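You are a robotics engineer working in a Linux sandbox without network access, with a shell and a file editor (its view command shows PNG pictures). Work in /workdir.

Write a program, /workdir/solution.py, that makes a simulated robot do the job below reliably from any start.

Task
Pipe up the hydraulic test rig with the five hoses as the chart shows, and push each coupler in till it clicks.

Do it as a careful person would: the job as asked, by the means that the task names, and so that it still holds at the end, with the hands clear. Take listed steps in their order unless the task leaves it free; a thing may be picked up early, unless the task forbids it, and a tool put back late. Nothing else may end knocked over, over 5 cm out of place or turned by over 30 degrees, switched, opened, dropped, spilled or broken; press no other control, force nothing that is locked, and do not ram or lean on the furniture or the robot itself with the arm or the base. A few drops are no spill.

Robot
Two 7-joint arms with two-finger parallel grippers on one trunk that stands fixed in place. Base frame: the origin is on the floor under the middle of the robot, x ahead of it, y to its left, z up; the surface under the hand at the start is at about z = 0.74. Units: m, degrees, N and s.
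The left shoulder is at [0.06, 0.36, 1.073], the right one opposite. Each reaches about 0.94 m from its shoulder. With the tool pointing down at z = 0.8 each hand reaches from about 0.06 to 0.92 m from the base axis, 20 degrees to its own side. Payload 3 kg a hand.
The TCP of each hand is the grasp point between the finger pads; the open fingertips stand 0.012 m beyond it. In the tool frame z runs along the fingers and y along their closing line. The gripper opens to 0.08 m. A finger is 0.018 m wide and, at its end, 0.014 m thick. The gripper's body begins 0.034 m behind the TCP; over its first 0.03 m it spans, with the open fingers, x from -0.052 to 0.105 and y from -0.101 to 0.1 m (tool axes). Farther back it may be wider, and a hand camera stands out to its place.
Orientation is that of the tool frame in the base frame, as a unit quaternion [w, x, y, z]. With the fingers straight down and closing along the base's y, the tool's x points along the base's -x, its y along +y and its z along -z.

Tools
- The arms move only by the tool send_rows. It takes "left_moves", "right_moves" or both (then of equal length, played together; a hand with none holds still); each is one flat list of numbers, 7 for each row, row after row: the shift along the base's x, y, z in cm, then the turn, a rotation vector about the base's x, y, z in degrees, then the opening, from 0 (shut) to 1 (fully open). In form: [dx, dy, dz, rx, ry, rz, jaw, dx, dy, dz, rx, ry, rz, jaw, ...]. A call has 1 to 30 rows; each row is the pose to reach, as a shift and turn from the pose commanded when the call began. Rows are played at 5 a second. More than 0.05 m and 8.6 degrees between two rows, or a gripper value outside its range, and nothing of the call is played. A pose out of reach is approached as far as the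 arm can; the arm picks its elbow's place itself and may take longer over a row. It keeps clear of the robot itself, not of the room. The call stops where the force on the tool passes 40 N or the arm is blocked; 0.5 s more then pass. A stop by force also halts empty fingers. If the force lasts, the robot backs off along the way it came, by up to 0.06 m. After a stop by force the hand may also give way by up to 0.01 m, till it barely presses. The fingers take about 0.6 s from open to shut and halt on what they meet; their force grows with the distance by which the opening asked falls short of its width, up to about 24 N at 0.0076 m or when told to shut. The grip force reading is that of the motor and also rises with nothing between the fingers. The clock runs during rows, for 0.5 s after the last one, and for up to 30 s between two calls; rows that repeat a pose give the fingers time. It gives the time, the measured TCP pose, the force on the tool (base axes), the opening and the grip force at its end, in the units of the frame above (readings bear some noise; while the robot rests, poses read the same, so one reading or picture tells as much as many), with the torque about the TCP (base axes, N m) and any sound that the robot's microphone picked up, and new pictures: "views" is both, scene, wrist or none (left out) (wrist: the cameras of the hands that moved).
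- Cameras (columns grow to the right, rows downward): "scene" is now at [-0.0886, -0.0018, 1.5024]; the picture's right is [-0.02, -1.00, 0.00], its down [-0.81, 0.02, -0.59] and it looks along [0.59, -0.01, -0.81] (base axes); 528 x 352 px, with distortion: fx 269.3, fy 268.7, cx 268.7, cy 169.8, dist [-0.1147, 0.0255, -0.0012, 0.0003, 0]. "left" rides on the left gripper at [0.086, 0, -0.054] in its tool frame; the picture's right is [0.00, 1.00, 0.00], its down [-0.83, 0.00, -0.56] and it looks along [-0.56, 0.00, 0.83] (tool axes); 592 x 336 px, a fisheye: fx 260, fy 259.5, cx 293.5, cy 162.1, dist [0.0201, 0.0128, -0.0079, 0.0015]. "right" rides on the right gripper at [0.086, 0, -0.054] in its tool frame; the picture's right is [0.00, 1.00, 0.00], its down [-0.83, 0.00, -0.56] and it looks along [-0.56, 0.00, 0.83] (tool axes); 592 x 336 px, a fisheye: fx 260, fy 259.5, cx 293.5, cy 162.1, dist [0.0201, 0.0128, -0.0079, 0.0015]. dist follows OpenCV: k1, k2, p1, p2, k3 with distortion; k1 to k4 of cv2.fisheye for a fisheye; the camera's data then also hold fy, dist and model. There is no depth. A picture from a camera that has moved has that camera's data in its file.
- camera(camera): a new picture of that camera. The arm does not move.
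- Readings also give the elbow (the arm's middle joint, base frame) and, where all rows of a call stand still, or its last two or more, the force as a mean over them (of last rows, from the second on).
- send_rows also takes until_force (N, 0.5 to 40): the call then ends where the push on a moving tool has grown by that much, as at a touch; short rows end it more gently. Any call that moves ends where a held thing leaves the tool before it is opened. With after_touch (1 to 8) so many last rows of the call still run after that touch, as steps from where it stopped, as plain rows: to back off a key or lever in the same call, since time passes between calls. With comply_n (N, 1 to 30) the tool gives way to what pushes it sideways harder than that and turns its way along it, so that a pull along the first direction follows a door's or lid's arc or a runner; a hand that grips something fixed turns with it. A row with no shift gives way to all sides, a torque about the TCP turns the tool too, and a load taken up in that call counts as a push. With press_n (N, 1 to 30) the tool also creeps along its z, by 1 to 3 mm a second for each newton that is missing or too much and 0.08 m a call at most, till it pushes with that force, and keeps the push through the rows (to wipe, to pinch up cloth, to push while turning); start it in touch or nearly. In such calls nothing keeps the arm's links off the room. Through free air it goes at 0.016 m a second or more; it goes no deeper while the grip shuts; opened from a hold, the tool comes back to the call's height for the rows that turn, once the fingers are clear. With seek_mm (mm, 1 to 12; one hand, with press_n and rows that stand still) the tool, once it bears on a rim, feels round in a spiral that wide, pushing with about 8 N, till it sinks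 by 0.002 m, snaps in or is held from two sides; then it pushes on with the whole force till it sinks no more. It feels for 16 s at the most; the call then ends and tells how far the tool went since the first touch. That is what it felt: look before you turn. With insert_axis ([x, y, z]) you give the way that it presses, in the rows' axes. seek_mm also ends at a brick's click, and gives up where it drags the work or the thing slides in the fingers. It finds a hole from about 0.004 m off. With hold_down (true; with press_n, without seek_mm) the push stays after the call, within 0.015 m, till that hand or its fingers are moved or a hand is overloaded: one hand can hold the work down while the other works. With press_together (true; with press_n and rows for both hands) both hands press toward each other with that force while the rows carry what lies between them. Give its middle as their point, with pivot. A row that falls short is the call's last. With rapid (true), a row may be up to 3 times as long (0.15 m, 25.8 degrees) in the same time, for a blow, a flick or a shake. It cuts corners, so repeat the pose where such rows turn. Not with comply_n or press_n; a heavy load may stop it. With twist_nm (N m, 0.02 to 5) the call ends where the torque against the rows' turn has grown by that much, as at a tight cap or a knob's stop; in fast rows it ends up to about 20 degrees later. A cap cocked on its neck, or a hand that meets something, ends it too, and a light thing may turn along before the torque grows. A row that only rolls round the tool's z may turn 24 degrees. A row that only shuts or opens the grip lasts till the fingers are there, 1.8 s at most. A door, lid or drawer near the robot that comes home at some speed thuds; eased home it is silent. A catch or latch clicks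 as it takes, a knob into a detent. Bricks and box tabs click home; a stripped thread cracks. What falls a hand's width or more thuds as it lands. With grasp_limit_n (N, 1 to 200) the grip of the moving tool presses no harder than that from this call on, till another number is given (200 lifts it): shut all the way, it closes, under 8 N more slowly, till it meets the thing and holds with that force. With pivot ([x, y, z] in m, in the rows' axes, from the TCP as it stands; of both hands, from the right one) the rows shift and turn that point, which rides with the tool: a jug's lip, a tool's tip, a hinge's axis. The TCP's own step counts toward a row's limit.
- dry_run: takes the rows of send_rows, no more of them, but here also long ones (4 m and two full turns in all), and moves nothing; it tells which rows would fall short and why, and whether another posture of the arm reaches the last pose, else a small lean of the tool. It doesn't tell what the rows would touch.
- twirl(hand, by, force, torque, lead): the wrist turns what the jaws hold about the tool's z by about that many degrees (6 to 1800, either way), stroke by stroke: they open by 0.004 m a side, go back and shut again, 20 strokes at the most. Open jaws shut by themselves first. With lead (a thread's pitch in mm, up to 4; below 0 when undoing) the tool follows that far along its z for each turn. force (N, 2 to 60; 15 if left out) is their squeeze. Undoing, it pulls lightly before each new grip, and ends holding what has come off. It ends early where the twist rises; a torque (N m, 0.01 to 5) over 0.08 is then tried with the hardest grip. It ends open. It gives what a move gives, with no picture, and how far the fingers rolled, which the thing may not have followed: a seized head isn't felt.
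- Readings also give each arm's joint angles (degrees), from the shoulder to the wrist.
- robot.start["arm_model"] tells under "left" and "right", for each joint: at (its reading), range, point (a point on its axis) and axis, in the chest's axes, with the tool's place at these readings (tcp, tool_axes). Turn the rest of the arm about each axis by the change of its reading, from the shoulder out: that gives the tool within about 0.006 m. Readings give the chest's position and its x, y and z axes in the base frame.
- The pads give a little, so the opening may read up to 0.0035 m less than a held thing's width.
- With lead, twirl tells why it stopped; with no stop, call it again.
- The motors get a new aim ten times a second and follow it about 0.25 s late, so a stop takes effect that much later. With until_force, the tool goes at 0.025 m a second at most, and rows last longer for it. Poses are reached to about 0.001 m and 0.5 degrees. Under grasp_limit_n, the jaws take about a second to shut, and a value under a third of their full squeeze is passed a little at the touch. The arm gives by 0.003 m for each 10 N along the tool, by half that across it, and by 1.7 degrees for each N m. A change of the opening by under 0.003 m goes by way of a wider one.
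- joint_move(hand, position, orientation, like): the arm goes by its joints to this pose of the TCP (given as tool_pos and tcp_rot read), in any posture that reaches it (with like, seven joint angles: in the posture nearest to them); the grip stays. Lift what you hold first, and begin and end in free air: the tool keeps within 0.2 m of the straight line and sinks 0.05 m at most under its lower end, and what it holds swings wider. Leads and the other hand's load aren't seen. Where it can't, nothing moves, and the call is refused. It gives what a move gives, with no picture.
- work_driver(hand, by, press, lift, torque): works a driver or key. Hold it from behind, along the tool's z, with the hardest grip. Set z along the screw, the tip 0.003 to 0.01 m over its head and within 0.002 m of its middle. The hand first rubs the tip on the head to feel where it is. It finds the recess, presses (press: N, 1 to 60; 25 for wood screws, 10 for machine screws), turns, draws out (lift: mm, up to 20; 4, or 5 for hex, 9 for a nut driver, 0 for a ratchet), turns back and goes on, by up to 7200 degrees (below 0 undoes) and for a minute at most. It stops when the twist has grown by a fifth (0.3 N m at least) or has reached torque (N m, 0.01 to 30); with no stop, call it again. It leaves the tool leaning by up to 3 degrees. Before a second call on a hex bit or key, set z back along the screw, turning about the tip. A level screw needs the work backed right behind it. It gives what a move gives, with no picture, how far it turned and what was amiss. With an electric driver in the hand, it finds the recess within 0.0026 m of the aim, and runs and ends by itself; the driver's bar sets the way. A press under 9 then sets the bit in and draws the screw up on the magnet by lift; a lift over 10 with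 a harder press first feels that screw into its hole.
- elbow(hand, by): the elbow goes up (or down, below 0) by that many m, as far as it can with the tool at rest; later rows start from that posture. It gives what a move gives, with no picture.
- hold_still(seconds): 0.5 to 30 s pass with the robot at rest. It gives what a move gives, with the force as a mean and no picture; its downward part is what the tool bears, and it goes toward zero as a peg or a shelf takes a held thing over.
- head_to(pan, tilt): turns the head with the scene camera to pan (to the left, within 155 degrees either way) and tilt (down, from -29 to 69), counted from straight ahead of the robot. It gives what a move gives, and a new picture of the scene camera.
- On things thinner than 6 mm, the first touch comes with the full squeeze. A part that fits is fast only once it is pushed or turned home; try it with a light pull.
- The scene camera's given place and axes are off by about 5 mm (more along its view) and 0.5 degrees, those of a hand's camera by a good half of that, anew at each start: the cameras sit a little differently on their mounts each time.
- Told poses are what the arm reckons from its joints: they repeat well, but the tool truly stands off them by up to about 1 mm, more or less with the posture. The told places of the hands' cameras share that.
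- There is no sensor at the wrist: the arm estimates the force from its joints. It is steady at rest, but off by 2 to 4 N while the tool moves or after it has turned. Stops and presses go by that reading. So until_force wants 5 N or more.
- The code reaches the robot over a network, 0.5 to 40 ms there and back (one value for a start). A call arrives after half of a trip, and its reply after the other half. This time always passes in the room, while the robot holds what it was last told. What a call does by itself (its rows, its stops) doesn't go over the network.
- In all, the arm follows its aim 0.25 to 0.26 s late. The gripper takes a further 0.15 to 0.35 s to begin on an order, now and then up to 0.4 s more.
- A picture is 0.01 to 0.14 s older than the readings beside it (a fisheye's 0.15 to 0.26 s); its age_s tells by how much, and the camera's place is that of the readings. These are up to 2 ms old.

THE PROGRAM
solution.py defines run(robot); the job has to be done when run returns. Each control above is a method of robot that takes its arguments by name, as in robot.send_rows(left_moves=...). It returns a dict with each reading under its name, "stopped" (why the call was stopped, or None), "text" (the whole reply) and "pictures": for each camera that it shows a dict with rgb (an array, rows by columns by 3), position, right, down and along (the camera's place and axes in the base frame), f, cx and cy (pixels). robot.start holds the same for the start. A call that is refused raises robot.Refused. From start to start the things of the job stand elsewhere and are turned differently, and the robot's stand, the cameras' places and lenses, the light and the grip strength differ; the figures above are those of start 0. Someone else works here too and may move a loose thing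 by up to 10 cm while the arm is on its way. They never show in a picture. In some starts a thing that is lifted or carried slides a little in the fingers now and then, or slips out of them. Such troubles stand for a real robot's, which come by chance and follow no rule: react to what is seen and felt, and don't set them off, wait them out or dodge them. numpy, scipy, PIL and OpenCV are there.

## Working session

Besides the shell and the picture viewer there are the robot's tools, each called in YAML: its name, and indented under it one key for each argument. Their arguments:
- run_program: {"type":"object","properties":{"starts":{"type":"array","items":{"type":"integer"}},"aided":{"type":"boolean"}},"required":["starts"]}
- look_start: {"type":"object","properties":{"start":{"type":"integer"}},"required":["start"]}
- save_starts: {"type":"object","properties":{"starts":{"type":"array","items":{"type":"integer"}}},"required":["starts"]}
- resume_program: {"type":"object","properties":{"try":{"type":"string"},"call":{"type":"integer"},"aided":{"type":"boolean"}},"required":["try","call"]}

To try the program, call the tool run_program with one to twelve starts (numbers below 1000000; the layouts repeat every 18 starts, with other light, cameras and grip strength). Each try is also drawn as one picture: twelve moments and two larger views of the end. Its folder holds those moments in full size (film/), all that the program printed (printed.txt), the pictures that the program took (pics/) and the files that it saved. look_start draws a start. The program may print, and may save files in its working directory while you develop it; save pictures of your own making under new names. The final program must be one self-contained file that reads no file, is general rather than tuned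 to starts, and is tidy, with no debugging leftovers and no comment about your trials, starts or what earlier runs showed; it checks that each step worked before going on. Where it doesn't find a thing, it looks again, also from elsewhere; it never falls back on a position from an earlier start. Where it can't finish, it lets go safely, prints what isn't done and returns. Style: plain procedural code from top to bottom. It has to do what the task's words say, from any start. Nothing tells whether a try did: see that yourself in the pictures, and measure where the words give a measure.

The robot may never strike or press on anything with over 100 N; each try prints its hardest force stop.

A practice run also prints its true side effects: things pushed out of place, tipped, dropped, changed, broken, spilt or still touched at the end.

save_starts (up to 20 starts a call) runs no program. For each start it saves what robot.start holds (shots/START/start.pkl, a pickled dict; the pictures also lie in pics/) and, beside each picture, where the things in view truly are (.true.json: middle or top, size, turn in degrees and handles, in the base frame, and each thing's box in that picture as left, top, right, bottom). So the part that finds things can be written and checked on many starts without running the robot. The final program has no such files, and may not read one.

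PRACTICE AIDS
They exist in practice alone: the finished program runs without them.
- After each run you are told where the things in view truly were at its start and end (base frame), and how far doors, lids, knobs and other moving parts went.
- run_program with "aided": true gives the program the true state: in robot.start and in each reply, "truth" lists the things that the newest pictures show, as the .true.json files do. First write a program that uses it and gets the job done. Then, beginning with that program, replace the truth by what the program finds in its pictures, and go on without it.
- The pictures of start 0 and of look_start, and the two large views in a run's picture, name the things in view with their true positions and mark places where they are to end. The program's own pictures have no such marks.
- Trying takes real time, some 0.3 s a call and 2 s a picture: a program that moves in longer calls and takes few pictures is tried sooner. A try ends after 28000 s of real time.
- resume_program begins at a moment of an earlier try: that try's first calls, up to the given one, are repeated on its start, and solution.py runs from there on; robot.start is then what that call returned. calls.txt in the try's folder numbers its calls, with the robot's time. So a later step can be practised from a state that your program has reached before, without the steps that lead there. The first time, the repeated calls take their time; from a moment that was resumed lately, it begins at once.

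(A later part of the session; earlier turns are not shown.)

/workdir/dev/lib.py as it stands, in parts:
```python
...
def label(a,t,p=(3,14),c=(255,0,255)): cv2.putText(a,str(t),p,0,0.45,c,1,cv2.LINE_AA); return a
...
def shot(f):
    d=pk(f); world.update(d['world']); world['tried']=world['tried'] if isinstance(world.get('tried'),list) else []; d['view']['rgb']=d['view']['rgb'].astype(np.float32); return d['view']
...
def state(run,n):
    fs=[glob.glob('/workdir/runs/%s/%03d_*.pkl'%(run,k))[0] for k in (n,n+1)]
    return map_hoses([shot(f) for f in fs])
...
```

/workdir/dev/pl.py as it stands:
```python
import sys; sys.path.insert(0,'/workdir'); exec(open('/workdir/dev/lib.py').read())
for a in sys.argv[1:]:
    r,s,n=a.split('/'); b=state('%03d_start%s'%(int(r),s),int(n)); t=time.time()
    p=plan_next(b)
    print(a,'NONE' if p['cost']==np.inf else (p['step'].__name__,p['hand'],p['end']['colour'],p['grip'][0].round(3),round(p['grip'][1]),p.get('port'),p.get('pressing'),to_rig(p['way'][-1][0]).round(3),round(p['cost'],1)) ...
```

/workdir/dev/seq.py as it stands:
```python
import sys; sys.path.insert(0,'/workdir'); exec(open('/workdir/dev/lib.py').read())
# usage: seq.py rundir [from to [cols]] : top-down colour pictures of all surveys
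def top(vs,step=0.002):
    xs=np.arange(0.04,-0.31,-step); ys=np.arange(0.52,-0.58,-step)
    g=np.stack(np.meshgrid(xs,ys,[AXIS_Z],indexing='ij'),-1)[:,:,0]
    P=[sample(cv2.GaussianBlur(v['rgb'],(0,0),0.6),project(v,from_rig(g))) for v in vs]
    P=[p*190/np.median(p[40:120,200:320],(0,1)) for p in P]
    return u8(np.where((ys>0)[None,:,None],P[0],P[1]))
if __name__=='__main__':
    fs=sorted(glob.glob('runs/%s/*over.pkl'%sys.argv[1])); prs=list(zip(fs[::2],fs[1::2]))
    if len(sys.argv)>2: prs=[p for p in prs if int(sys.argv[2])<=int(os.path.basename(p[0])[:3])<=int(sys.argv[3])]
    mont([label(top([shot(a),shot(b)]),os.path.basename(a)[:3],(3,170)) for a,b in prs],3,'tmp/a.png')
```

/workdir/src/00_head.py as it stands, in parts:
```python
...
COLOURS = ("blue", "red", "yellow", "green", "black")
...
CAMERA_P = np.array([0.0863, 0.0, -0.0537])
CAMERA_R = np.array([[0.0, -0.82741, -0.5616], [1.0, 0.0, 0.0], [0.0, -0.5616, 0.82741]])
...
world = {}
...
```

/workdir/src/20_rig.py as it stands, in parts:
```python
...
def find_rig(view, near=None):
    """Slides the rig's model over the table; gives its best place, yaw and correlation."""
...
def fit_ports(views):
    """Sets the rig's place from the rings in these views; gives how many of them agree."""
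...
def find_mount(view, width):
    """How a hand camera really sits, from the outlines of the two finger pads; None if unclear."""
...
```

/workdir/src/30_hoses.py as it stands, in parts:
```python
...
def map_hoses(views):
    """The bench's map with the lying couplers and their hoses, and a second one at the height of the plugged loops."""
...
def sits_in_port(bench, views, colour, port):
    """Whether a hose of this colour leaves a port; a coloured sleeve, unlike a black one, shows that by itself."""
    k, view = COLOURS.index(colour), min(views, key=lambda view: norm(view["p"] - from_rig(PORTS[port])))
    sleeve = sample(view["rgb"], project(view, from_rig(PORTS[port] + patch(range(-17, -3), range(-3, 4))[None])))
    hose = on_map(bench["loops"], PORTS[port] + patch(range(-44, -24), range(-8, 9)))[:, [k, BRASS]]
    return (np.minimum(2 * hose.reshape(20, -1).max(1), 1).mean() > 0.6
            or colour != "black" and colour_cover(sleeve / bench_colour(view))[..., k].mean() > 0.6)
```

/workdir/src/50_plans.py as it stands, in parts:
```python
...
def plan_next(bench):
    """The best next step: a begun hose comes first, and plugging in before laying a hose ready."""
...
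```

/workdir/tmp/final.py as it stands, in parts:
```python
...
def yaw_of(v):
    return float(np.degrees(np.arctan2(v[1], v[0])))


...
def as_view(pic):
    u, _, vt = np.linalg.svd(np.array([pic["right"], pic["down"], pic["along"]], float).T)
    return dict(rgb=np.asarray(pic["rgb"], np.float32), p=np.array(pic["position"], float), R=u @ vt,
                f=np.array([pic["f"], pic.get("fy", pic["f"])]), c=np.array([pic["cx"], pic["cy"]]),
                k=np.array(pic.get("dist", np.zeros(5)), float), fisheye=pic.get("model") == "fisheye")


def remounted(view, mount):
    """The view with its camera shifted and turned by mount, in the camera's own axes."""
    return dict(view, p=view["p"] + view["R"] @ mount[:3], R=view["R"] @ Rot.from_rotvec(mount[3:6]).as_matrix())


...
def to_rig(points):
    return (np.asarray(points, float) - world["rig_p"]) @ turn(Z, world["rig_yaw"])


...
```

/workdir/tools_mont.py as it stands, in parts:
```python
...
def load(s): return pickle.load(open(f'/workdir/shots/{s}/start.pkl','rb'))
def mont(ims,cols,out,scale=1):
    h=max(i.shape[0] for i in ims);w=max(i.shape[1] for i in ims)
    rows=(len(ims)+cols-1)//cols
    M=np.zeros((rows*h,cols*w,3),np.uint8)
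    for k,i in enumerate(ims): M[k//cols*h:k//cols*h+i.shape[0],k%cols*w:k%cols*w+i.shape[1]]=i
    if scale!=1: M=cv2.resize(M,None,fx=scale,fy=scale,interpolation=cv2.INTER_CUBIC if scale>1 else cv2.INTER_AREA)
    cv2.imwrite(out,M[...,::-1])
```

run_program:
  starts: [100,101,102,103,104,105,106,107,108,109,110,111]

```text
start 100: the program ran to its end; ended at 565 s after 306 calls; force stops 0; side effects: none; picture: runs/031_start100/film.png
truly, at the start (base frame, m): blue hose middle [0.439, 0.352, 0.744]; blue hose coupler middle [0.446, 0.502, 0.746], turned 51.0 degrees; blue hose coupler middle [0.432, 0.202, 0.746], turned 55.0 degrees; red hose middle [0.555, 0.224, 0.744]; red hose coupler middle [0.535, 0.363, 0.746], turned 51.0 degrees; red hose coupler middle [0.575, 0.086, 0.746], turned 65.0 degrees; yellow hose middle [0.604, -0.214, 0.744]; yellow hose coupler middle [0.577, -0.072, 0.746], turned 71.0 degrees; yellow hose coupler middle [0.631, -0.356, 0.746], turned 62.0 degrees; green hose middle [0.58, 0.374, 0.744]; green hose coupler middle [0.586, 0.529, 0.746], turned 46.0 degrees; green hose coupler middle [0.573, 0.219, 0.746], turned 83.0 degrees; black hose middle [0.426, -0.017, 0.744]; black hose coupler middle [0.372, 0.155, 0.746], turned 79.0 degrees; black hose coupler middle [0.479, -0.189, 0.746], turned 113.0 degrees
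truly, at the end (base frame, m): blue hose middle [0.531, 0.259, 0.778]; blue hose coupler middle [0.601, 0.345, 0.79], turned -88.0 degrees; blue hose coupler middle [0.6, 0.18, 0.79], turned -90.0 degrees; red hose middle [0.532, 0.202, 0.777]; red hose coupler middle [0.601, 0.143, 0.79], turned -55.0 degrees; red hose coupler middle [0.601, 0.275, 0.79], turned 78.0 degrees; yellow hose middle [0.532, 0.022, 0.78]; yellow hose coupler middle [0.6, 0.106, 0.79], turned -94.0 degrees; yellow hose coupler middle [0.601, -0.045, 0.79], turned 28.0 degrees; green hose middle [0.532, -0.028, 0.779]; green hose coupler middle [0.601, -0.115, 0.79], turned 87.0 degrees; green hose coupler middle [0.601, 0.069, 0.79], turned 90.0 degrees; black hose middle [0.535, -0.097, 0.774]; black hose coupler middle [0.601, -0.22, 0.79], turned 90.0 degrees; black hose coupler middle [0.601, 0.032, 0.79], turned 92.0 degrees; hose chart middle [0.886, 0.018, 0.873], turned -98.0 degrees
All ten couplers are in.

start 101: the program ran to its end; ended at 562 s after 297 calls; force stops 0; side effects: none; picture: runs/031_start101/film.png
truly, at the start (base frame, m): blue hose middle [0.573, 0.388, 0.744]; blue hose coupler middle [0.549, 0.536, 0.746], turned 82.0 degrees; blue hose coupler middle [0.597, 0.24, 0.746], turned 115.0 degrees; red hose middle [0.494, 0.227, 0.744]; red hose coupler middle [0.569, 0.346, 0.751], turned 12.0 degrees; red hose coupler middle [0.432, 0.102, 0.746], turned 101.0 degrees; yellow hose middle [0.603, -0.142, 0.744]; yellow hose coupler middle [0.567, -0.002, 0.746], turned 75.0 degrees; yellow hose coupler middle [0.639, -0.282, 0.746], turned 66.0 degrees; green hose middle [0.527, 0.276, 0.745]; green hose coupler middle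 [0.543, 0.43, 0.746], turned 150.0 degrees; green hose coupler middle [0.507, 0.121, 0.746], turned -29.0 degrees; black hose middle [0.573, -0.062, 0.744]; black hose coupler middle [0.602, 0.115, 0.746], turned 56.0 degrees; black hose coupler middle [0.542, -0.24, 0.746], turned 86.0 degrees; hose chart middle [0.955, 0.014, 0.873], turned -90.0 degrees
truly, at the end (base frame, m): blue hose middle [0.583, 0.256, 0.774]; blue hose coupler middle [0.651, 0.18, 0.79], turned -88.0 degrees; blue hose coupler middle [0.651, 0.345, 0.79], turned 109.0 degrees; red hose middle [0.582, 0.203, 0.776]; red hose coupler middle [0.651, 0.143, 0.79], turned -73.0 degrees; red hose coupler middle [0.651, 0.275, 0.79], turned 95.0 degrees; yellow hose middle [0.582, 0.023, 0.781]; yellow hose coupler middle [0.651, -0.045, 0.79], turned 89.0 degrees; yellow hose coupler middle [0.65, 0.106, 0.79], turned 93.0 degrees; green hose middle [0.581, -0.03, 0.783]; green hose coupler middle [0.65, 0.069, 0.79], turned -174.0 degrees; green hose coupler middle [0.651, -0.115, 0.79], turned -62.0 degrees; black hose middle [0.584, -0.097, 0.774]; black hose coupler middle [0.65, 0.032, 0.79], turned -89.0 degrees; black hose coupler middle [0.65, -0.22, 0.79], turned -92.0 degrees; hose chart middle [0.955, 0.014, 0.873], turned -90.0 degrees
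Trying anew: the right hand: stopped in row 8 (right hand): the held thing left the tool
All ten couplers are in.

start 102: the program ran to its end; ended at 678 s after 308 calls; force stops 0; side effects: black hose a on the floor; black hose b on the floor; picture: runs/031_start102/film.png
truly, at the start (base frame, m): blue hose middle [0.32, 0.189, 0.744]; blue hose coupler middle [0.323, 0.339, 0.746], turned 52.0 degrees; blue hose coupler middle [0.317, 0.039, 0.746], turned 56.0 degrees; red hose middle [0.442, 0.122, 0.744]; red hose coupler middle [0.473, 0.258, 0.746], turned 14.0 degrees; red hose coupler middle [0.411, -0.015, 0.746], turned 125.0 degrees; yellow hose middle [0.484, -0.354, 0.744]; yellow hose coupler middle [0.45, -0.213, 0.746], turned 74.0 degrees; yellow hose coupler middle [0.518, -0.495, 0.746], turned 65.0 degrees; green hose middle [0.423, 0.158, 0.745]; green hose coupler middle [0.393, 0.31, 0.746], turned -176.0 degrees; green hose coupler middle [0.452, 0.006, 0.747], turned -58.0 degrees; black hose middle [0.414, -0.226, 0.744]; black hose coupler middle [0.468, -0.055, 0.746], turned 47.0 degrees; black hose coupler middle [0.359, -0.398, 0.746], turned 78.0 degrees; hose chart middle [0.748, -0.044, 0.873], turned -90.0 degrees
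truly, at the end (base frame, m): blue hose middle [0.43, 0.107, 0.78]; blue hose coupler middle [0.501, 0.03, 0.79], turned -158.0 degrees; blue hose coupler middle [0.5, 0.195, 0.79], turned 28.0 degrees; red hose middle [0.433, 0.053, 0.775]; red hose coupler middle [0.501, -0.007, 0.79], turned 109.0 degrees; red hose coupler middle [0.501, 0.125, 0.79], turned -100.0 degrees; yellow hose middle [0.433, -0.128, 0.777]; yellow hose coupler middle [0.5, -0.044, 0.79], turned 147.0 degrees; yellow hose coupler middle [0.5, -0.195, 0.79], turned -3.0 degrees; green hose middle [0.431, -0.171, 0.788]; green hose coupler middle [0.5, -0.265, 0.79], turned 90.0 degrees; green hose coupler middle [0.5, -0.081, 0.79], turned 90.0 degrees
Not connected: C, TIP

start 103: the program ran to its end; ended at 556 s after 314 calls; force stops 0; side effects: none; picture: runs/031_start103/film.png
truly, at the start (base frame, m): blue hose middle [0.501, 0.183, 0.744]; blue hose coupler middle [0.499, 0.333, 0.746], turned 54.0 degrees; blue hose coupler middle [0.504, 0.033, 0.746], turned 58.0 degrees; red hose middle [0.647, 0.183, 0.744]; red hose coupler middle [0.619, 0.32, 0.746], turned 55.0 degrees; red hose coupler middle [0.674, 0.046, 0.746], turned 68.0 degrees; yellow hose middle [0.675, -0.285, 0.744]; yellow hose coupler middle [0.642, -0.143, 0.746], turned 73.0 degrees; yellow hose coupler middle [0.707, -0.426, 0.746], turned 64.0 degrees; green hose middle [0.533, 0.055, 0.744]; green hose coupler middle [0.591, 0.199, 0.746], turned 26.0 degrees; green hose coupler middle [0.476, -0.089, 0.746], turned 64.0 degrees; black hose middle [0.513, -0.252, 0.744]; black hose coupler middle [0.554, -0.077, 0.746], turned 49.0 degrees; black hose coupler middle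 [0.47, -0.427, 0.746], turned 82.0 degrees
truly, at the end (base frame, m): blue hose middle [0.631, 0.158, 0.776]; blue hose coupler middle [0.701, 0.08, 0.79], turned -163.0 degrees; blue hose coupler middle [0.701, 0.245, 0.79], turned 59.0 degrees; red hose middle [0.631, 0.102, 0.779]; red hose coupler middle [0.7, 0.175, 0.79], turned 129.0 degrees; red hose coupler middle [0.701, 0.043, 0.79], turned -102.0 degrees; yellow hose middle [0.632, -0.077, 0.781]; yellow hose coupler middle [0.7, 0.006, 0.791], turned -166.0 degrees; yellow hose coupler middle [0.7, -0.145, 0.79], turned -42.0 degrees; green hose middle [0.632, -0.126, 0.776]; green hose coupler middle [0.7, -0.031, 0.79], turned 85.0 degrees; green hose coupler middle [0.701, -0.215, 0.79], turned -17.0 degrees; black hose middle [0.634, -0.196, 0.777]; black hose coupler middle [0.701, -0.068, 0.79], turned -86.0 degrees; black hose coupler middle [0.701, -0.32, 0.79], turned -90.0 degrees; hose chart middle [0.978, -0.052, 0.873], turned -84.0 degrees
Trying anew: the fingers missed the black hose
All ten couplers are in.

start 104: the program ran to its end; ended at 555 s after 291 calls; force stops 0; side effects: none; picture: runs/031_start104/film.png
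truly, at the start (base frame, m): blue hose middle [0.428, 0.192, 0.744]; blue hose coupler middle [0.407, 0.341, 0.746], turned 118.0 degrees; blue hose coupler middle [0.434, 0.041, 0.746], turned 108.0 degrees; red hose middle [0.548, 0.157, 0.744]; red hose coupler middle [0.586, 0.29, 0.746], turned 10.0 degrees; red hose coupler middle [0.526, 0.016, 0.746], turned 92.0 degrees; yellow hose middle [0.465, -0.254, 0.744]; yellow hose coupler middle [0.471, -0.109, 0.746], turned 38.0 degrees; yellow hose coupler middle [0.46, -0.399, 0.746], turned 25.0 degrees; green hose middle [0.404, -0.003, 0.744]; green hose coupler middle [0.36, 0.144, 0.746], turned 95.0 degrees; green hose coupler middle [0.424, -0.157, 0.746], turned 81.0 degrees; black hose middle [0.484, -0.425, 0.744]; black hose coupler middle [0.448, -0.249, 0.746], turned 95.0 degrees; black hose coupler middle [0.512, -0.603, 0.746], turned 106.0 degrees; hose chart middle [0.861, -0.13, 0.873], turned -89.0 degrees
truly, at the end (base frame, m): blue hose middle [0.482, 0.109, 0.775]; blue hose coupler middle [0.55, 0.195, 0.79], turned 87.0 degrees; blue hose coupler middle [0.551, 0.03, 0.79], turned 50.0 degrees; red hose middle [0.481, 0.062, 0.783]; red hose coupler middle [0.551, -0.007, 0.79], turned 90.0 degrees; red hose coupler middle [0.55, 0.125, 0.789], turned 95.0 degrees; yellow hose middle [0.482, -0.125, 0.784]; yellow hose coupler middle [0.551, -0.044, 0.791], turned 91.0 degrees; yellow hose coupler middle [0.551, -0.195, 0.79], turned 90.0 degrees; green hose middle [0.482, -0.18, 0.781]; green hose coupler middle [0.551, -0.081, 0.79], turned -166.0 degrees; green hose coupler middle [0.55, -0.265, 0.79], turned 60.0 degrees; black hose middle [0.47, -0.257, 0.755]; black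 hose coupler middle [0.477, -0.084, 0.748], turned -13.0 degrees; black hose coupler middle [0.55, -0.37, 0.79], turned -70.0 degrees
Not connected: C

start 105: the program ran to its end; ended at 526 s after 285 calls; force stops 0; side effects: none; picture: runs/031_start105/film.png
truly, at the start (base frame, m): blue hose middle [0.399, 0.357, 0.744]; blue hose coupler middle [0.417, 0.505, 0.746], turned 47.0 degrees; blue hose coupler middle [0.382, 0.208, 0.746], turned 51.0 degrees; red hose middle [0.518, 0.315, 0.744]; red hose coupler middle [0.542, 0.453, 0.746], turned 33.0 degrees; red hose coupler middle [0.495, 0.177, 0.746], turned 47.0 degrees; yellow hose middle [0.445, -0.139, 0.744]; yellow hose coupler middle [0.46, 0.005, 0.746], turned 55.0 degrees; yellow hose coupler middle [0.431, -0.283, 0.746], turned 45.0 degrees; green hose middle [0.522, 0.145, 0.744]; green hose coupler middle [0.526, 0.299, 0.746], turned 47.0 degrees; green hose coupler middle [0.518, -0.01, 0.746], turned 84.0 degrees; black hose middle [0.385, -0.088, 0.744]; black hose coupler middle [0.393, 0.092, 0.746], turned 60.0 degrees; black hose coupler middle [0.378, -0.268, 0.746], turned 93.0 degrees; hose chart middle [0.849, 0.087, 0.873], turned -84.0 degrees
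truly, at the end (base frame, m): blue hose middle [0.48, 0.258, 0.779]; blue hose coupler middle [0.55, 0.345, 0.79], turned 90.0 degrees; blue hose coupler middle [0.551, 0.18, 0.79], turned -83.0 degrees; red hose middle [0.481, 0.202, 0.779]; red hose coupler middle [0.55, 0.143, 0.791], turned -179.0 degrees; red hose coupler middle [0.551, 0.275, 0.79], turned -110.0 degrees; yellow hose middle [0.483, 0.022, 0.778]; yellow hose coupler middle [0.551, 0.106, 0.79], turned -89.0 degrees; yellow hose coupler middle [0.549, -0.045, 0.79], turned 88.0 degrees; green hose middle [0.482, -0.03, 0.782]; green hose coupler middle [0.55, -0.115, 0.79], turned 173.0 degrees; green hose coupler middle [0.551, 0.069, 0.79], turned 69.0 degrees; black hose middle [0.483, -0.097, 0.78]; black hose coupler middle [0.55, -0.22, 0.79], turned 90.0 degrees; black hose coupler middle [0.55, 0.032, 0.79], turned 89.0 degrees
Trying anew: the right arm has no way to [ 0.4  -0.23  0.87]
All ten couplers are in.

start 106: the program ran to its end; ended at 516 s after 283 calls; force stops 0; side effects: none; picture: runs/031_start106/film.png
truly, at the start (base frame, m): blue hose middle [0.334, 0.053, 0.744]; blue hose coupler middle [0.345, 0.203, 0.746], turned 49.0 degrees; blue hose coupler middle [0.324, -0.096, 0.746], turned 53.0 degrees; red hose middle [0.484, 0.236, 0.744]; red hose coupler middle [0.487, 0.376, 0.746], turned 42.0 degrees; red hose coupler middle [0.48, 0.096, 0.746], turned 55.0 degrees; yellow hose middle [0.487, -0.199, 0.744]; yellow hose coupler middle [0.482, -0.054, 0.746], turned 63.0 degrees; yellow hose coupler middle [0.493, -0.344, 0.746], turned 53.0 degrees; green hose middle [0.438, 0.162, 0.744]; green hose coupler middle [0.412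, 0.315, 0.746], turned 58.0 degrees; green hose coupler middle [0.464, 0.009, 0.746], turned 95.0 degrees; black hose middle [0.431, -0.215, 0.744]; black hose coupler middle [0.405, -0.037, 0.746], turned 70.0 degrees; black hose coupler middle [0.456, -0.394, 0.746], turned 104.0 degrees; hose chart middle [0.821, -0.113, 0.873], turned -98.0 degrees
truly, at the end (base frame, m): blue hose middle [0.48, 0.158, 0.781]; blue hose coupler middle [0.551, 0.08, 0.79], turned 90.0 degrees; blue hose coupler middle [0.551, 0.245, 0.79], turned 90.0 degrees; red hose middle [0.482, 0.103, 0.775]; red hose coupler middle [0.55, 0.175, 0.79], turned -116.0 degrees; red hose coupler middle [0.55, 0.043, 0.79], turned -91.0 degrees; yellow hose middle [0.483, -0.078, 0.779]; yellow hose coupler middle [0.551, -0.145, 0.79], turned 170.0 degrees; yellow hose coupler middle [0.551, 0.006, 0.79], turned 90.0 degrees; green hose middle [0.48, -0.123, 0.782]; green hose coupler middle [0.551, -0.215, 0.79], turned 91.0 degrees; green hose coupler middle [0.551, -0.031, 0.79], turned -159.0 degrees; black hose middle [0.484, -0.197, 0.778]; black hose coupler middle [0.551, -0.32, 0.79], turned 91.0 degrees; black hose coupler middle [0.55, -0.068, 0.79], turned 90.0 degrees; hose chart middle [0.821, -0.113, 0.873], turned -98.0 degrees
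All ten couplers are in.

start 107: the program ran to its end; ended at 682 s after 346 calls; force stops 0; side effects: none; picture: runs/031_start107/film.png
truly, at the start (base frame, m): blue hose middle [0.479, 0.172, 0.744]; blue hose coupler middle [0.477, 0.322, 0.746], turned 54.0 degrees; blue hose coupler middle [0.481, 0.022, 0.746], turned 58.0 degrees; red hose middle [0.635, 0.068, 0.744]; red hose coupler middle [0.614, 0.207, 0.746], turned 52.0 degrees; red hose coupler middle [0.665, -0.068, 0.746], turned 103.0 degrees; yellow hose middle [0.6, -0.149, 0.744]; yellow hose coupler middle [0.609, -0.004, 0.746], turned 38.0 degrees; yellow hose coupler middle [0.59, -0.293, 0.746], turned 61.0 degrees; green hose middle [0.601, 0.163, 0.744]; green hose coupler middle [0.547, 0.309, 0.746], turned 100.0 degrees; green hose coupler middle [0.659, 0.019, 0.747], turned -61.0 degrees; black hose middle [0.616, -0.212, 0.745]; black hose coupler middle [0.57, -0.038, 0.746], turned -11.0 degrees; black hose coupler middle [0.664, -0.386, 0.746], turned 175.0 degrees
truly, at the end (base frame, m): blue hose middle [0.632, 0.158, 0.773]; blue hose coupler middle [0.7, 0.08, 0.79], turned 80.0 degrees; blue hose coupler middle [0.701, 0.245, 0.789], turned -95.0 degrees; red hose middle [0.632, 0.103, 0.776]; red hose coupler middle [0.701, 0.043, 0.79], turned 16.0 degrees; red hose coupler middle [0.701, 0.175, 0.79], turned 147.0 degrees; yellow hose middle [0.632, -0.076, 0.782]; yellow hose coupler middle [0.7, 0.006, 0.79], turned -91.0 degrees; yellow hose coupler middle [0.701, -0.145, 0.79], turned -88.0 degrees; green hose middle [0.631, -0.126, 0.78]; green hose coupler middle [0.7, -0.215, 0.791], turned 91.0 degrees; green hose coupler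 middle [0.7, -0.031, 0.79], turned 89.0 degrees; black hose middle [0.634, -0.198, 0.777]; black hose coupler middle [0.7, -0.068, 0.79], turned -91.0 degrees; black hose coupler middle [0.701, -0.32, 0.79], turned -90.0 degrees; hose chart middle [0.965, -0.111, 0.873], turned -95.0 degrees
Trying anew: the left hand: stopped in row 8 (left hand): the held thing left the tool
All ten couplers are in.

start 108: the program ran to its end; ended at 683 s after 327 calls; force stops 0; side effects: none; picture: runs/031_start108/film.png
truly, at the start (base frame, m): blue hose middle [0.301, 0.231, 0.744]; blue hose coupler middle [0.307, 0.381, 0.746], turned 51.0 degrees; blue hose coupler middle [0.295, 0.081, 0.746], turned 55.0 degrees; red hose middle [0.456, 0.225, 0.749]; red hose coupler middle [0.451, 0.366, 0.746], turned 53.0 degrees; red hose coupler middle [0.465, 0.086, 0.746], turned -51.0 degrees; yellow hose middle [0.413, -0.227, 0.744]; yellow hose coupler middle [0.378, -0.086, 0.746], turned 74.0 degrees; yellow hose coupler middle [0.447, -0.368, 0.746], turned 65.0 degrees; green hose middle [0.483, 0.307, 0.744]; green hose coupler middle [0.511, 0.459, 0.746], turned 35.0 degrees; green hose coupler middle [0.454, 0.155, 0.746], turned -17.0 degrees; black hose middle [0.302, -0.221, 0.744]; black hose coupler middle [0.332, -0.044, 0.746], turned 52.0 degrees; black hose coupler middle [0.271, -0.398, 0.746], turned 86.0 degrees; hose chart middle [0.761, 0.026, 0.873], turned -96.0 degrees
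truly, at the end (base frame, m): blue hose middle [0.431, 0.207, 0.779]; blue hose coupler middle [0.501, 0.13, 0.79], turned 83.0 degrees; blue hose coupler middle [0.5, 0.295, 0.79], turned -97.0 degrees; red hose middle [0.433, 0.171, 0.781]; red hose coupler middle [0.5, 0.093, 0.79], turned 94.0 degrees; red hose coupler middle [0.5, 0.225, 0.79], turned 90.0 degrees; yellow hose middle [0.432, -0.028, 0.78]; yellow hose coupler middle [0.501, -0.095, 0.79], turned -120.0 degrees; yellow hose coupler middle [0.501, 0.056, 0.79], turned 36.0 degrees; green hose middle [0.431, -0.078, 0.782]; green hose coupler middle [0.5, -0.165, 0.79], turned -131.0 degrees; green hose coupler middle [0.501, 0.019, 0.791], turned 50.0 degrees; black hose middle [0.434, -0.148, 0.777]; black hose coupler middle [0.5, -0.27, 0.79], turned 91.0 degrees; black hose coupler middle [0.501, -0.018, 0.79], turned 90.0 degrees; hose chart middle [0.761, 0.026, 0.873], turned -96.0 degrees
All ten couplers are in.

start 109: the program ran to its end; ended at 543 s after 309 calls; force stops 0; side effects: none; picture: runs/031_start109/film.png
truly, at the start (base frame, m): blue hose middle [0.415, 0.152, 0.744]; blue hose coupler middle [0.438, 0.301, 0.746], turned 44.0 degrees; blue hose coupler middle [0.393, 0.004, 0.746], turned 49.0 degrees; red hose middle [0.616, 0.316, 0.747]; red hose coupler middle [0.675, 0.444, 0.746], turned 5.0 degrees; red hose coupler middle [0.577, 0.183, 0.746], turned 119.0 degrees; yellow hose middle [0.509, -0.212, 0.745]; yellow hose coupler middle [0.431, -0.093, 0.746], turned 18.0 degrees; yellow hose coupler middle [0.556, -0.349, 0.746], turned 169.0 degrees; green hose middle [0.538, 0.246, 0.744]; green hose coupler middle [0.53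, 0.4, 0.746], turned 51.0 degrees; green hose coupler middle [0.546, 0.091, 0.746], turned 89.0 degrees; black hose middle [0.493, -0.168, 0.744]; black hose coupler middle [0.503, 0.011, 0.746], turned 67.0 degrees; black hose coupler middle [0.48, -0.348, 0.746], turned 82.0 degrees
truly, at the end (base frame, m): blue hose middle [0.531, 0.209, 0.776]; blue hose coupler middle [0.6, 0.13, 0.79], turned 93.0 degrees; blue hose coupler middle [0.601, 0.295, 0.79], turned -92.0 degrees; red hose middle [0.53, 0.158, 0.785]; red hose coupler middle [0.6, 0.225, 0.79], turned 90.0 degrees; red hose coupler middle [0.601, 0.093, 0.79], turned 91.0 degrees; yellow hose middle [0.532, -0.027, 0.778]; yellow hose coupler middle [0.6, -0.095, 0.79], turned 141.0 degrees; yellow hose coupler middle [0.601, 0.056, 0.79], turned 82.0 degrees; green hose middle [0.532, -0.079, 0.781]; green hose coupler middle [0.601, -0.165, 0.79], turned -166.0 degrees; green hose coupler middle [0.6, 0.019, 0.791], turned 4.0 degrees; black hose middle [0.533, -0.148, 0.778]; black hose coupler middle [0.6, -0.018, 0.79], turned -89.0 degrees; black hose coupler middle [0.601, -0.27, 0.79], turned -90.0 degrees
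Trying anew: the right hand: stopped in row 10 (right hand): the held thing left the tool
All ten couplers are in.

start 110: the program ran to its end; ended at 502 s after 283 calls; force stops 0; side effects: none; picture: runs/031_start110/film.png
truly, at the start (base frame, m): blue hose middle [0.435, 0.142, 0.744]; blue hose coupler middle [0.455, 0.291, 0.746], turned 41.0 degrees; blue hose coupler middle [0.424, -0.006, 0.746], turned 60.0 degrees; red hose middle [0.616, 0.225, 0.744]; red hose coupler middle [0.623, 0.365, 0.746], turned 40.0 degrees; red hose coupler middle [0.609, 0.085, 0.746], turned 53.0 degrees; yellow hose middle [0.479, -0.058, 0.744]; yellow hose coupler middle [0.449, 0.084, 0.746], turned 89.0 degrees; yellow hose coupler middle [0.523, -0.196, 0.746], turned 120.0 degrees; green hose middle [0.604, 0.348, 0.744]; green hose coupler middle [0.615, 0.503, 0.746], turned 44.0 degrees; green hose coupler middle [0.593, 0.193, 0.746], turned 82.0 degrees; black hose middle [0.576, -0.119, 0.744]; black hose coupler middle [0.54, 0.057, 0.746], turned 73.0 degrees; black hose coupler middle [0.611, -0.296, 0.746], turned 107.0 degrees
truly, at the end (base frame, m): blue hose middle [0.581, 0.258, 0.777]; blue hose coupler middle [0.65, 0.18, 0.79], turned 84.0 degrees; blue hose coupler middle [0.651, 0.345, 0.79], turned 19.0 degrees; red hose middle [0.581, 0.203, 0.779]; red hose coupler middle [0.65, 0.143, 0.79], turned -92.0 degrees; red hose coupler middle [0.65, 0.275, 0.79], turned -89.0 degrees; yellow hose middle [0.582, 0.023, 0.779]; yellow hose coupler middle [0.65, -0.045, 0.79], turned -173.0 degrees; yellow hose coupler middle [0.651, 0.106, 0.79], turned -178.0 degrees; green hose middle [0.582, -0.03, 0.783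]; green hose coupler middle [0.651, -0.115, 0.79], turned -175.0 degrees; green hose coupler middle [0.651, 0.069, 0.791], turned 9.0 degrees; black hose middle [0.584, -0.095, 0.777]; black hose coupler middle [0.651, 0.032, 0.79], turned 90.0 degrees; black hose coupler middle [0.651, -0.22, 0.79], turned -87.0 degrees; hose chart middle [0.942, 0.002, 0.873], turned -87.0 degrees
All ten couplers are in.

start 111: the program ran to its end; ended at 590 s after 311 calls; force stops 0; side effects: none; picture: runs/031_start111/film.png
truly, at the start (base frame, m): blue hose middle [0.556, 0.169, 0.744]; blue hose coupler middle [0.533, 0.318, 0.746], turned 67.0 degrees; blue hose coupler middle [0.581, 0.021, 0.746], turned 61.0 degrees; red hose middle [0.661, 0.253, 0.744]; red hose coupler middle [0.643, 0.392, 0.746], turned 51.0 degrees; red hose coupler middle [0.679, 0.114, 0.746], turned 64.0 degrees; yellow hose middle [0.533, -0.043, 0.744]; yellow hose coupler middle [0.516, 0.101, 0.746], turned 67.0 degrees; yellow hose coupler middle [0.551, -0.187, 0.746], turned 59.0 degrees; green hose middle [0.56, 0.265, 0.744]; green hose coupler middle [0.523, 0.416, 0.746], turned 65.0 degrees; green hose coupler middle [0.596, 0.114, 0.746], turned 94.0 degrees; black hose middle [0.571, -0.227, 0.744]; black hose coupler middle [0.578, -0.047, 0.746], turned 63.0 degrees; black hose coupler middle [0.564, -0.407, 0.746], turned 94.0 degrees
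truly, at the end (base frame, m): blue hose middle [0.63, 0.254, 0.787]; blue hose coupler middle [0.701, 0.18, 0.79], turned 174.0 degrees; blue hose coupler middle [0.7, 0.345, 0.79], turned 25.0 degrees; red hose middle [0.634, 0.202, 0.772]; red hose coupler middle [0.7, 0.275, 0.79], turned 38.0 degrees; red hose coupler middle [0.7, 0.143, 0.79], turned 77.0 degrees; yellow hose middle [0.632, 0.025, 0.78]; yellow hose coupler middle [0.701, -0.045, 0.79], turned 90.0 degrees; yellow hose coupler middle [0.701, 0.106, 0.79], turned 89.0 degrees; green hose middle [0.632, -0.03, 0.778]; green hose coupler middle [0.7, 0.069, 0.79], turned -89.0 degrees; green hose coupler middle [0.701, -0.115, 0.79], turned 32.0 degrees; black hose middle [0.634, -0.097, 0.776]; black hose coupler middle [0.701, 0.032, 0.79], turned -90.0 degrees; black hose coupler middle [0.701, -0.22, 0.79], turned -91.0 degrees; hose chart middle [0.989, 0.006, 0.873], turned -80.0 degrees
All ten couplers are in.
```

```bash
cd /workdir && ls runs/031_start102/pics | grep png | tr '\n' ' '; echo; ls runs/031_start104/pics | grep png | tail -22| tr '\n' ' '; cat runs/031_start102/pics/$(ls runs/031_start102/pics | grep json | tail -1); echo; grep camera runs/031_start102/calls.txt | awk '{printf "%s ",$1}'
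```

```text
000_left.png 000_right.png 000_scene.png 003_right.png 006_left.png 008_left.png 012_right.png 014_right.png 018_right.png 023_left.png 024_right.png 031_right.png 040_right.png 042_right.png 057_left.png 058_right.png 063_right.png 071_right.png 085_left.png 086_right.png 097_left.png 098_right.png 103_left.png 112_left.png 114_left.png 126_left.png 127_right.png 142_left.png 143_right.png 148_left.png 154_left.png 167_left.png 168_right.png 179_left.png 180_right.png 196_left.png 197_right.png 212_left.png 213_right.png 217_right.png 224_right.png 226_right.png 239_left.png 240_right.png 244_right.png 251_right.png 262_left.png 263_right.png 268_left.png 274_left.png 276_left.png 288_left.png 289_right.png 293_left.png 300_left.png 311_left.png 312_right.png 326_left.png 327_right.png 342_left.png 343_right.png 346_left.png 347_right.png 350_left.png 351_right.png 
231_left.png 232_right.png 237_right.png 245_right.png 247_right.png 259_left.png 260_right.png 275_left.png 276_right.png 281_right.png 287_right.png 289_right.png 301_left.png 302_right.png 306_right.png 312_right.png 324_left.png 325_right.png 328_left.png 329_right.png 332_left.png 333_right.png {"position": [0.438, -0.3745, 1.1459], "right": [-0.008, 1.0, -0.0017], "down": [0.9874, 0.0081, 0.158], "along": [0.158, -0.0005, -0.9874], "f": 260.0, "cx": 293.5, "cy": 162.1, "fy": 259.5, "dist": [0.0201, 0.0128, -0.0079, 0.0015], "model": "fisheye", "age_s": 0.191}
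3 5 7 10 12 15 19 20 25 32 34 45 46 50 56 67 68 77 78 82 89 91 102 103 116 117 121 127 138 139 148 149 163 164 177 178 182 188 190 202 203 207 213 224 225 229 235 237 248 249 253 259 270 271 284 285 299 300 303 304 307 308 
```

```bash
cd /workdir && cat > dev/fin.py <<'E'
import sys; sys.path.insert(0,'/workdir'); __name0=__name__; __name__='x'; exec(open('/workdir/dev/seq.py').read()); __name__=__name0
# pictures of runs of the final file: fin.py rundir rigx rigy [from to]
def fview(run,name):
    d=json.load(open('/workdir/runs/%s/pics/%s.json'%(run,name))); d['rgb']=cv2.imread('/workdir/runs/%s/pics/%s.png'%(run,name))[...,::-1]
    return as_view(d)
def flook(run,name,width=0.0):
    hand=name.split('_')[1]; v=fview(run,name); tool=v['R']@CAMERA_R.T
    v.update(tool_R=tool,tool_p=v['p']-tool@CAMERA_P,width=width)
    if (run,hand) not in world: world[run,hand]=find_mount(fview(run,'000_'+hand),0.08)
    return remounted(v,world[run,hand])
def fnames(run): return sorted(os.path.basename(f)[:-4] for f in glob.glob('/workdir/runs/%s/pics/*.png'%run) if not os.path.basename(f).startswith('000'))
def fsetup(run):
    n=fnames(run); p,yaw,_=find_rig(fview(run,'000_scene')); p,yaw,_=find_rig(flook(run,n[0],.08),np.r_[p[:2],yaw]); world.update(rig_p=p,rig_yaw=yaw)
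    vs=[flook(run,k,.08) for k in n[1:5]]; fit_ports(vs); fit_ports(vs)
    calls=[int(l.split()[0]) for l in open('/workdir/runs/%s/calls.txt'%run) if 'camera' in l]
    return [(a,b,c) for a,b,c in zip(n,n[1:],calls[1:]) if a.endswith('left') and b.endswith('right') and int(b[:3])==int(a[:3])+1]
if __name__=='__main__':
    run=sys.argv[1]; prs=fsetup(run)
    if len(sys.argv)>2: prs=[p for p in prs if int(sys.argv[2])<=p[2]<=int(sys.argv[3])]
    mont([label(top([flook(run,a),flook(run,b)]),'c%d %s'%(c,a[:3]),(3,170)) for a,b,c in prs],3,'tmp/a.png')
E
python3 dev/fin.py 031_start102 && cp tmp/a.png tmp/b.png && python3 dev/fin.py 031_start104
```

```text
Traceback (most recent call last):
  File "/workdir/dev/fin.py", line 18, in <module>
    run=sys.argv[1]; prs=fsetup(run)
                         ~~~~~~^^^^^
  File "/workdir/dev/fin.py", line 13, in fsetup
    n=fnames(run); p,yaw,_=find_rig(fview(run,'000_scene')); p,yaw,_=find_rig(flook(run,n[0],.08),np.r_[p[:2],yaw]); world.update(rig_p=p,rig_yaw=yaw)
                                                                              ~~~~~^^^^^^^^^^^^^^
  File "/workdir/dev/fin.py", line 10, in flook
    return remounted(v,world[run,hand])
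  File "/workdir/src/10_geometry.py", line 48, in remounted
    return dict(view, p=view["p"] + view["R"] @ mount[:3], R=view["R"] @ Rot.from_rotvec(mount[3:6]).as_matrix())
                                                ~~~~~^^^^
TypeError: 'NoneType' object is not subscriptable
```

View /workdir/tmp/b.png

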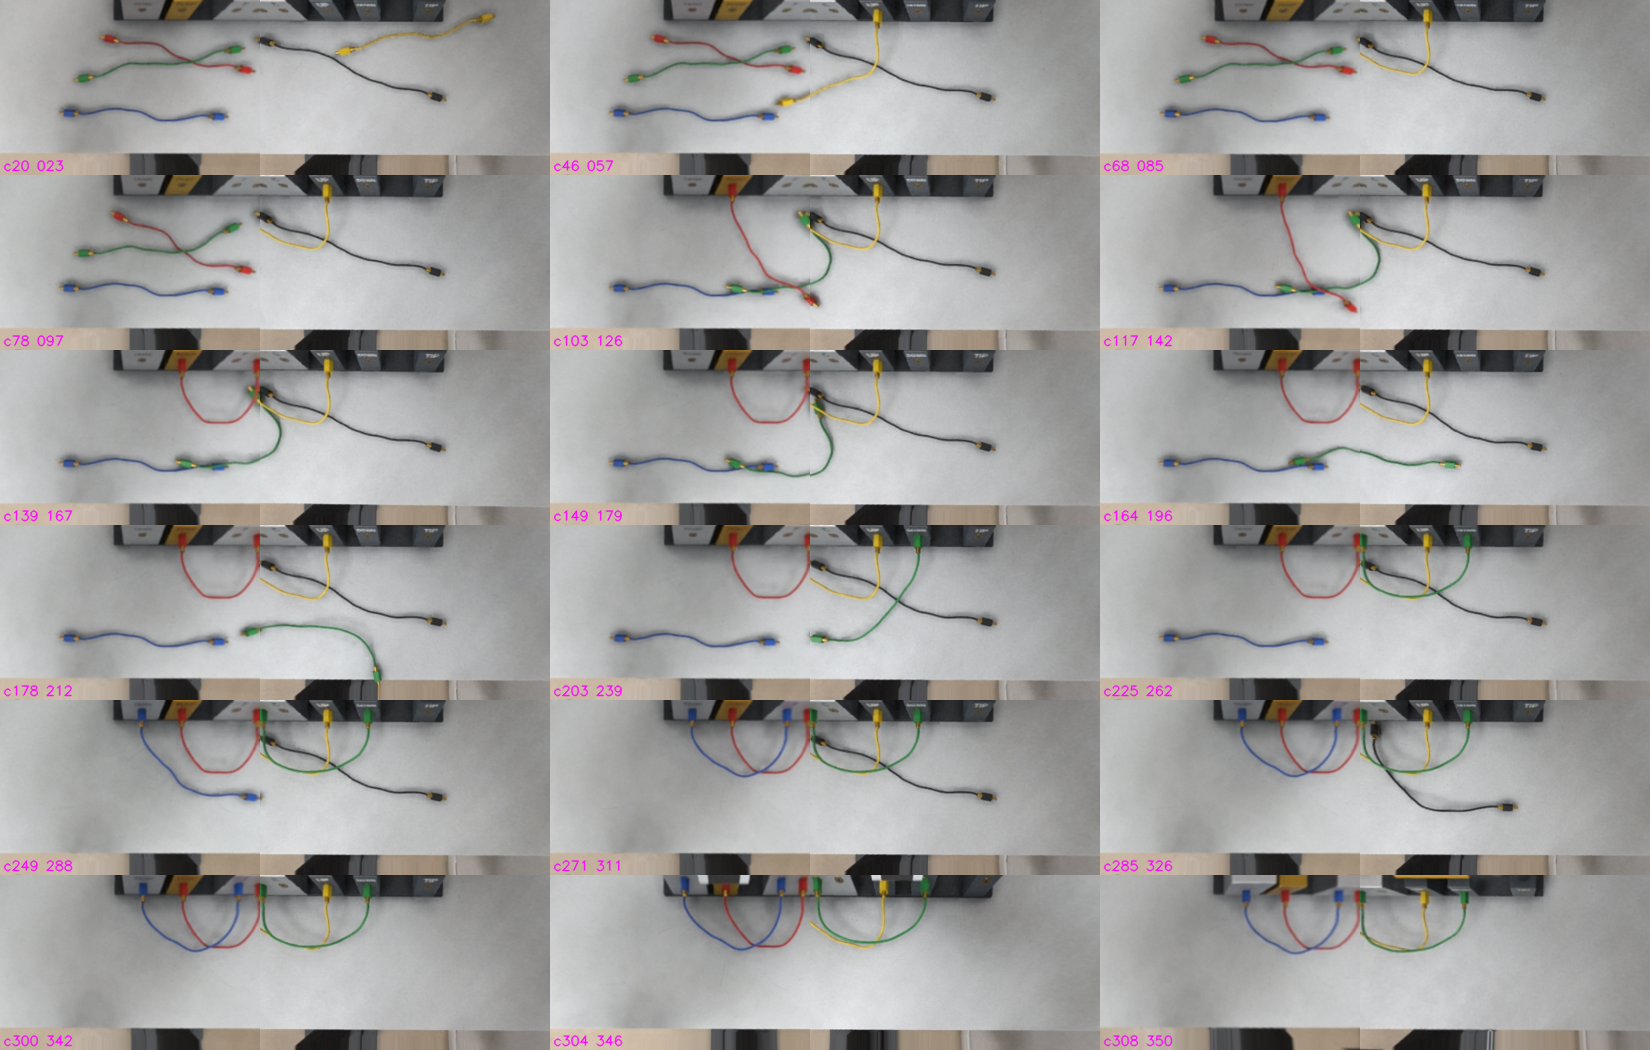

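View /workdir/tmp/a.png

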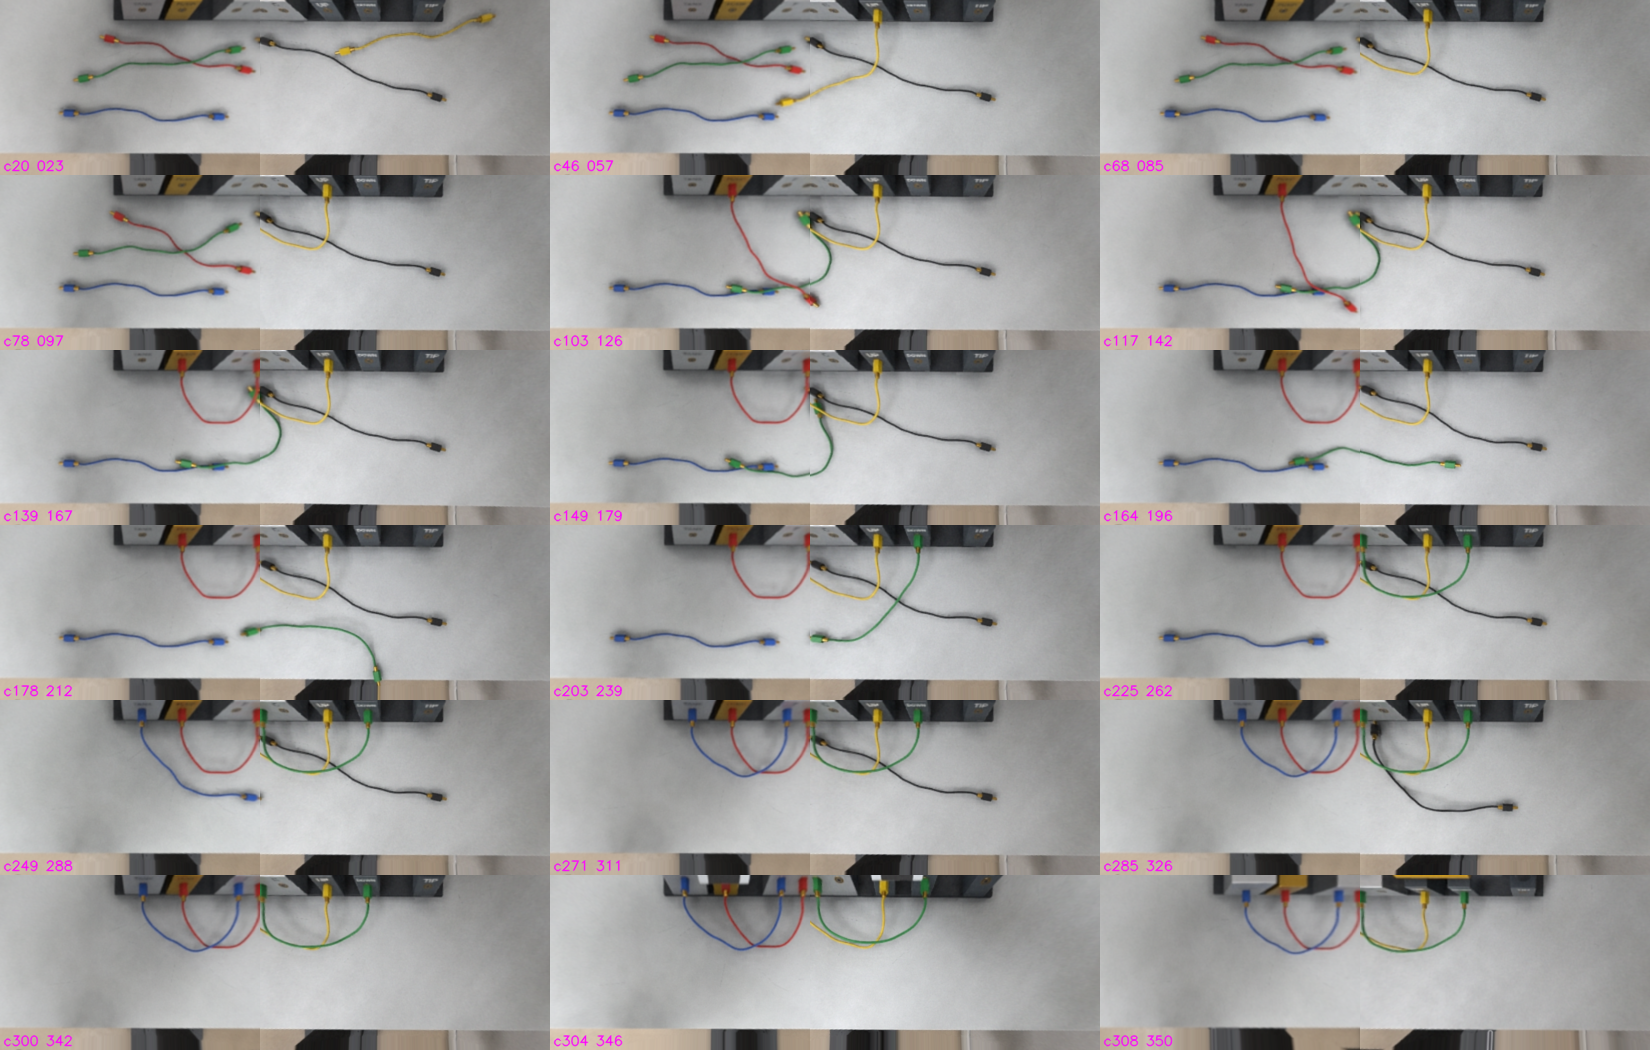

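```bash
cd /workdir && python3 - <<'E'
s=open('dev/fin.py').read()
s=s.replace("    return remounted(v,world[run,hand])","    return v if world[run,hand] is None else remounted(v,world[run,hand])")
s=s.replace("if __name__=='__main__':","""def fstate(run,call,like=None):
    n=int(run.split('start')[1]); like=like or [f for f in sorted(glob.glob('/workdir/runs/0[23][0-5]_start*/007_over.pkl')) if int(f.split('start')[1].split('/')[0])%18==n%18][-1]
    shot(like); world['tried']=[]
    a,b,c=[p for p in fsetup(run) if p[2]==call][0]; vs=[flook(run,a),flook(run,b)]; world['plugged']=set(); bench=map_hoses(vs)
    world['plugged']={p for c in COLOURS for p in world['chart'][c] if sits_in_port(bench,vs,c,p)}
    return map_hoses(vs)
def show(p):
    if p['cost']==np.inf: print('NONE'); return
    print(p['step'].__name__,p['hand'],p['end']['colour'],'end',(1000*p['end']['p'][:2]).round(),'grip',(1000*p['grip'][0][:2]).round(),round(p['grip'][1]),p.get('port'),'cost',round(p['cost'],1))
    if os.environ.get('W'): print('   ',*['(%d,%d,%d|%d)'%(*1000*to_rig(a),yaw_of(-R[:,0])-world['rig_yaw']) for a,R in p['way']])
def anystate(a):
    r,s,n=a.split('/'); run='%03d_start%s'%(int(r),s)
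    return fstate(run,int(n[1:])) if n[0]=='c' else state(run,int(n))
if __name__=='__main__':""")
open('dev/fin.py','w').write(s)
open('dev/pl.py','w').write("""__name__='y'; exec(open('/workdir/dev/fin.py').read())
for a in sys.argv[1:]:
    b=anystate(a); print(a,end=' '); show(plan_next(b))
""")
E
W=1 python3 dev/pl.py 31/102/c164 31/102/c271 31/102/c285; python3 dev/fin.py 031_start104 200 300
```

```text
31/102/c164 relay left green end [-181.  122.] grip [-158.   51.] 105 None cost 12.1
    (-157,45,128|105) (-157,45,198|105) (-160,-175,198|88) (-160,-60,29|89)
31/102/c271 relay right black end [-39. -16.] grip [-115. -182.] 28 None cost 16.8
    (-119,-184,128|27) (-129,-184,138|27) (-160,-180,138|87) (-160,-125,29|89)
31/102/c285 relay right black end [-174. -294.] grip [-174. -294.] 87 None cost 23.8
    (-173,-299,63|84) (-150,-302,103|80) (-160,-354,73|76) (-160,-354,29|79)
```

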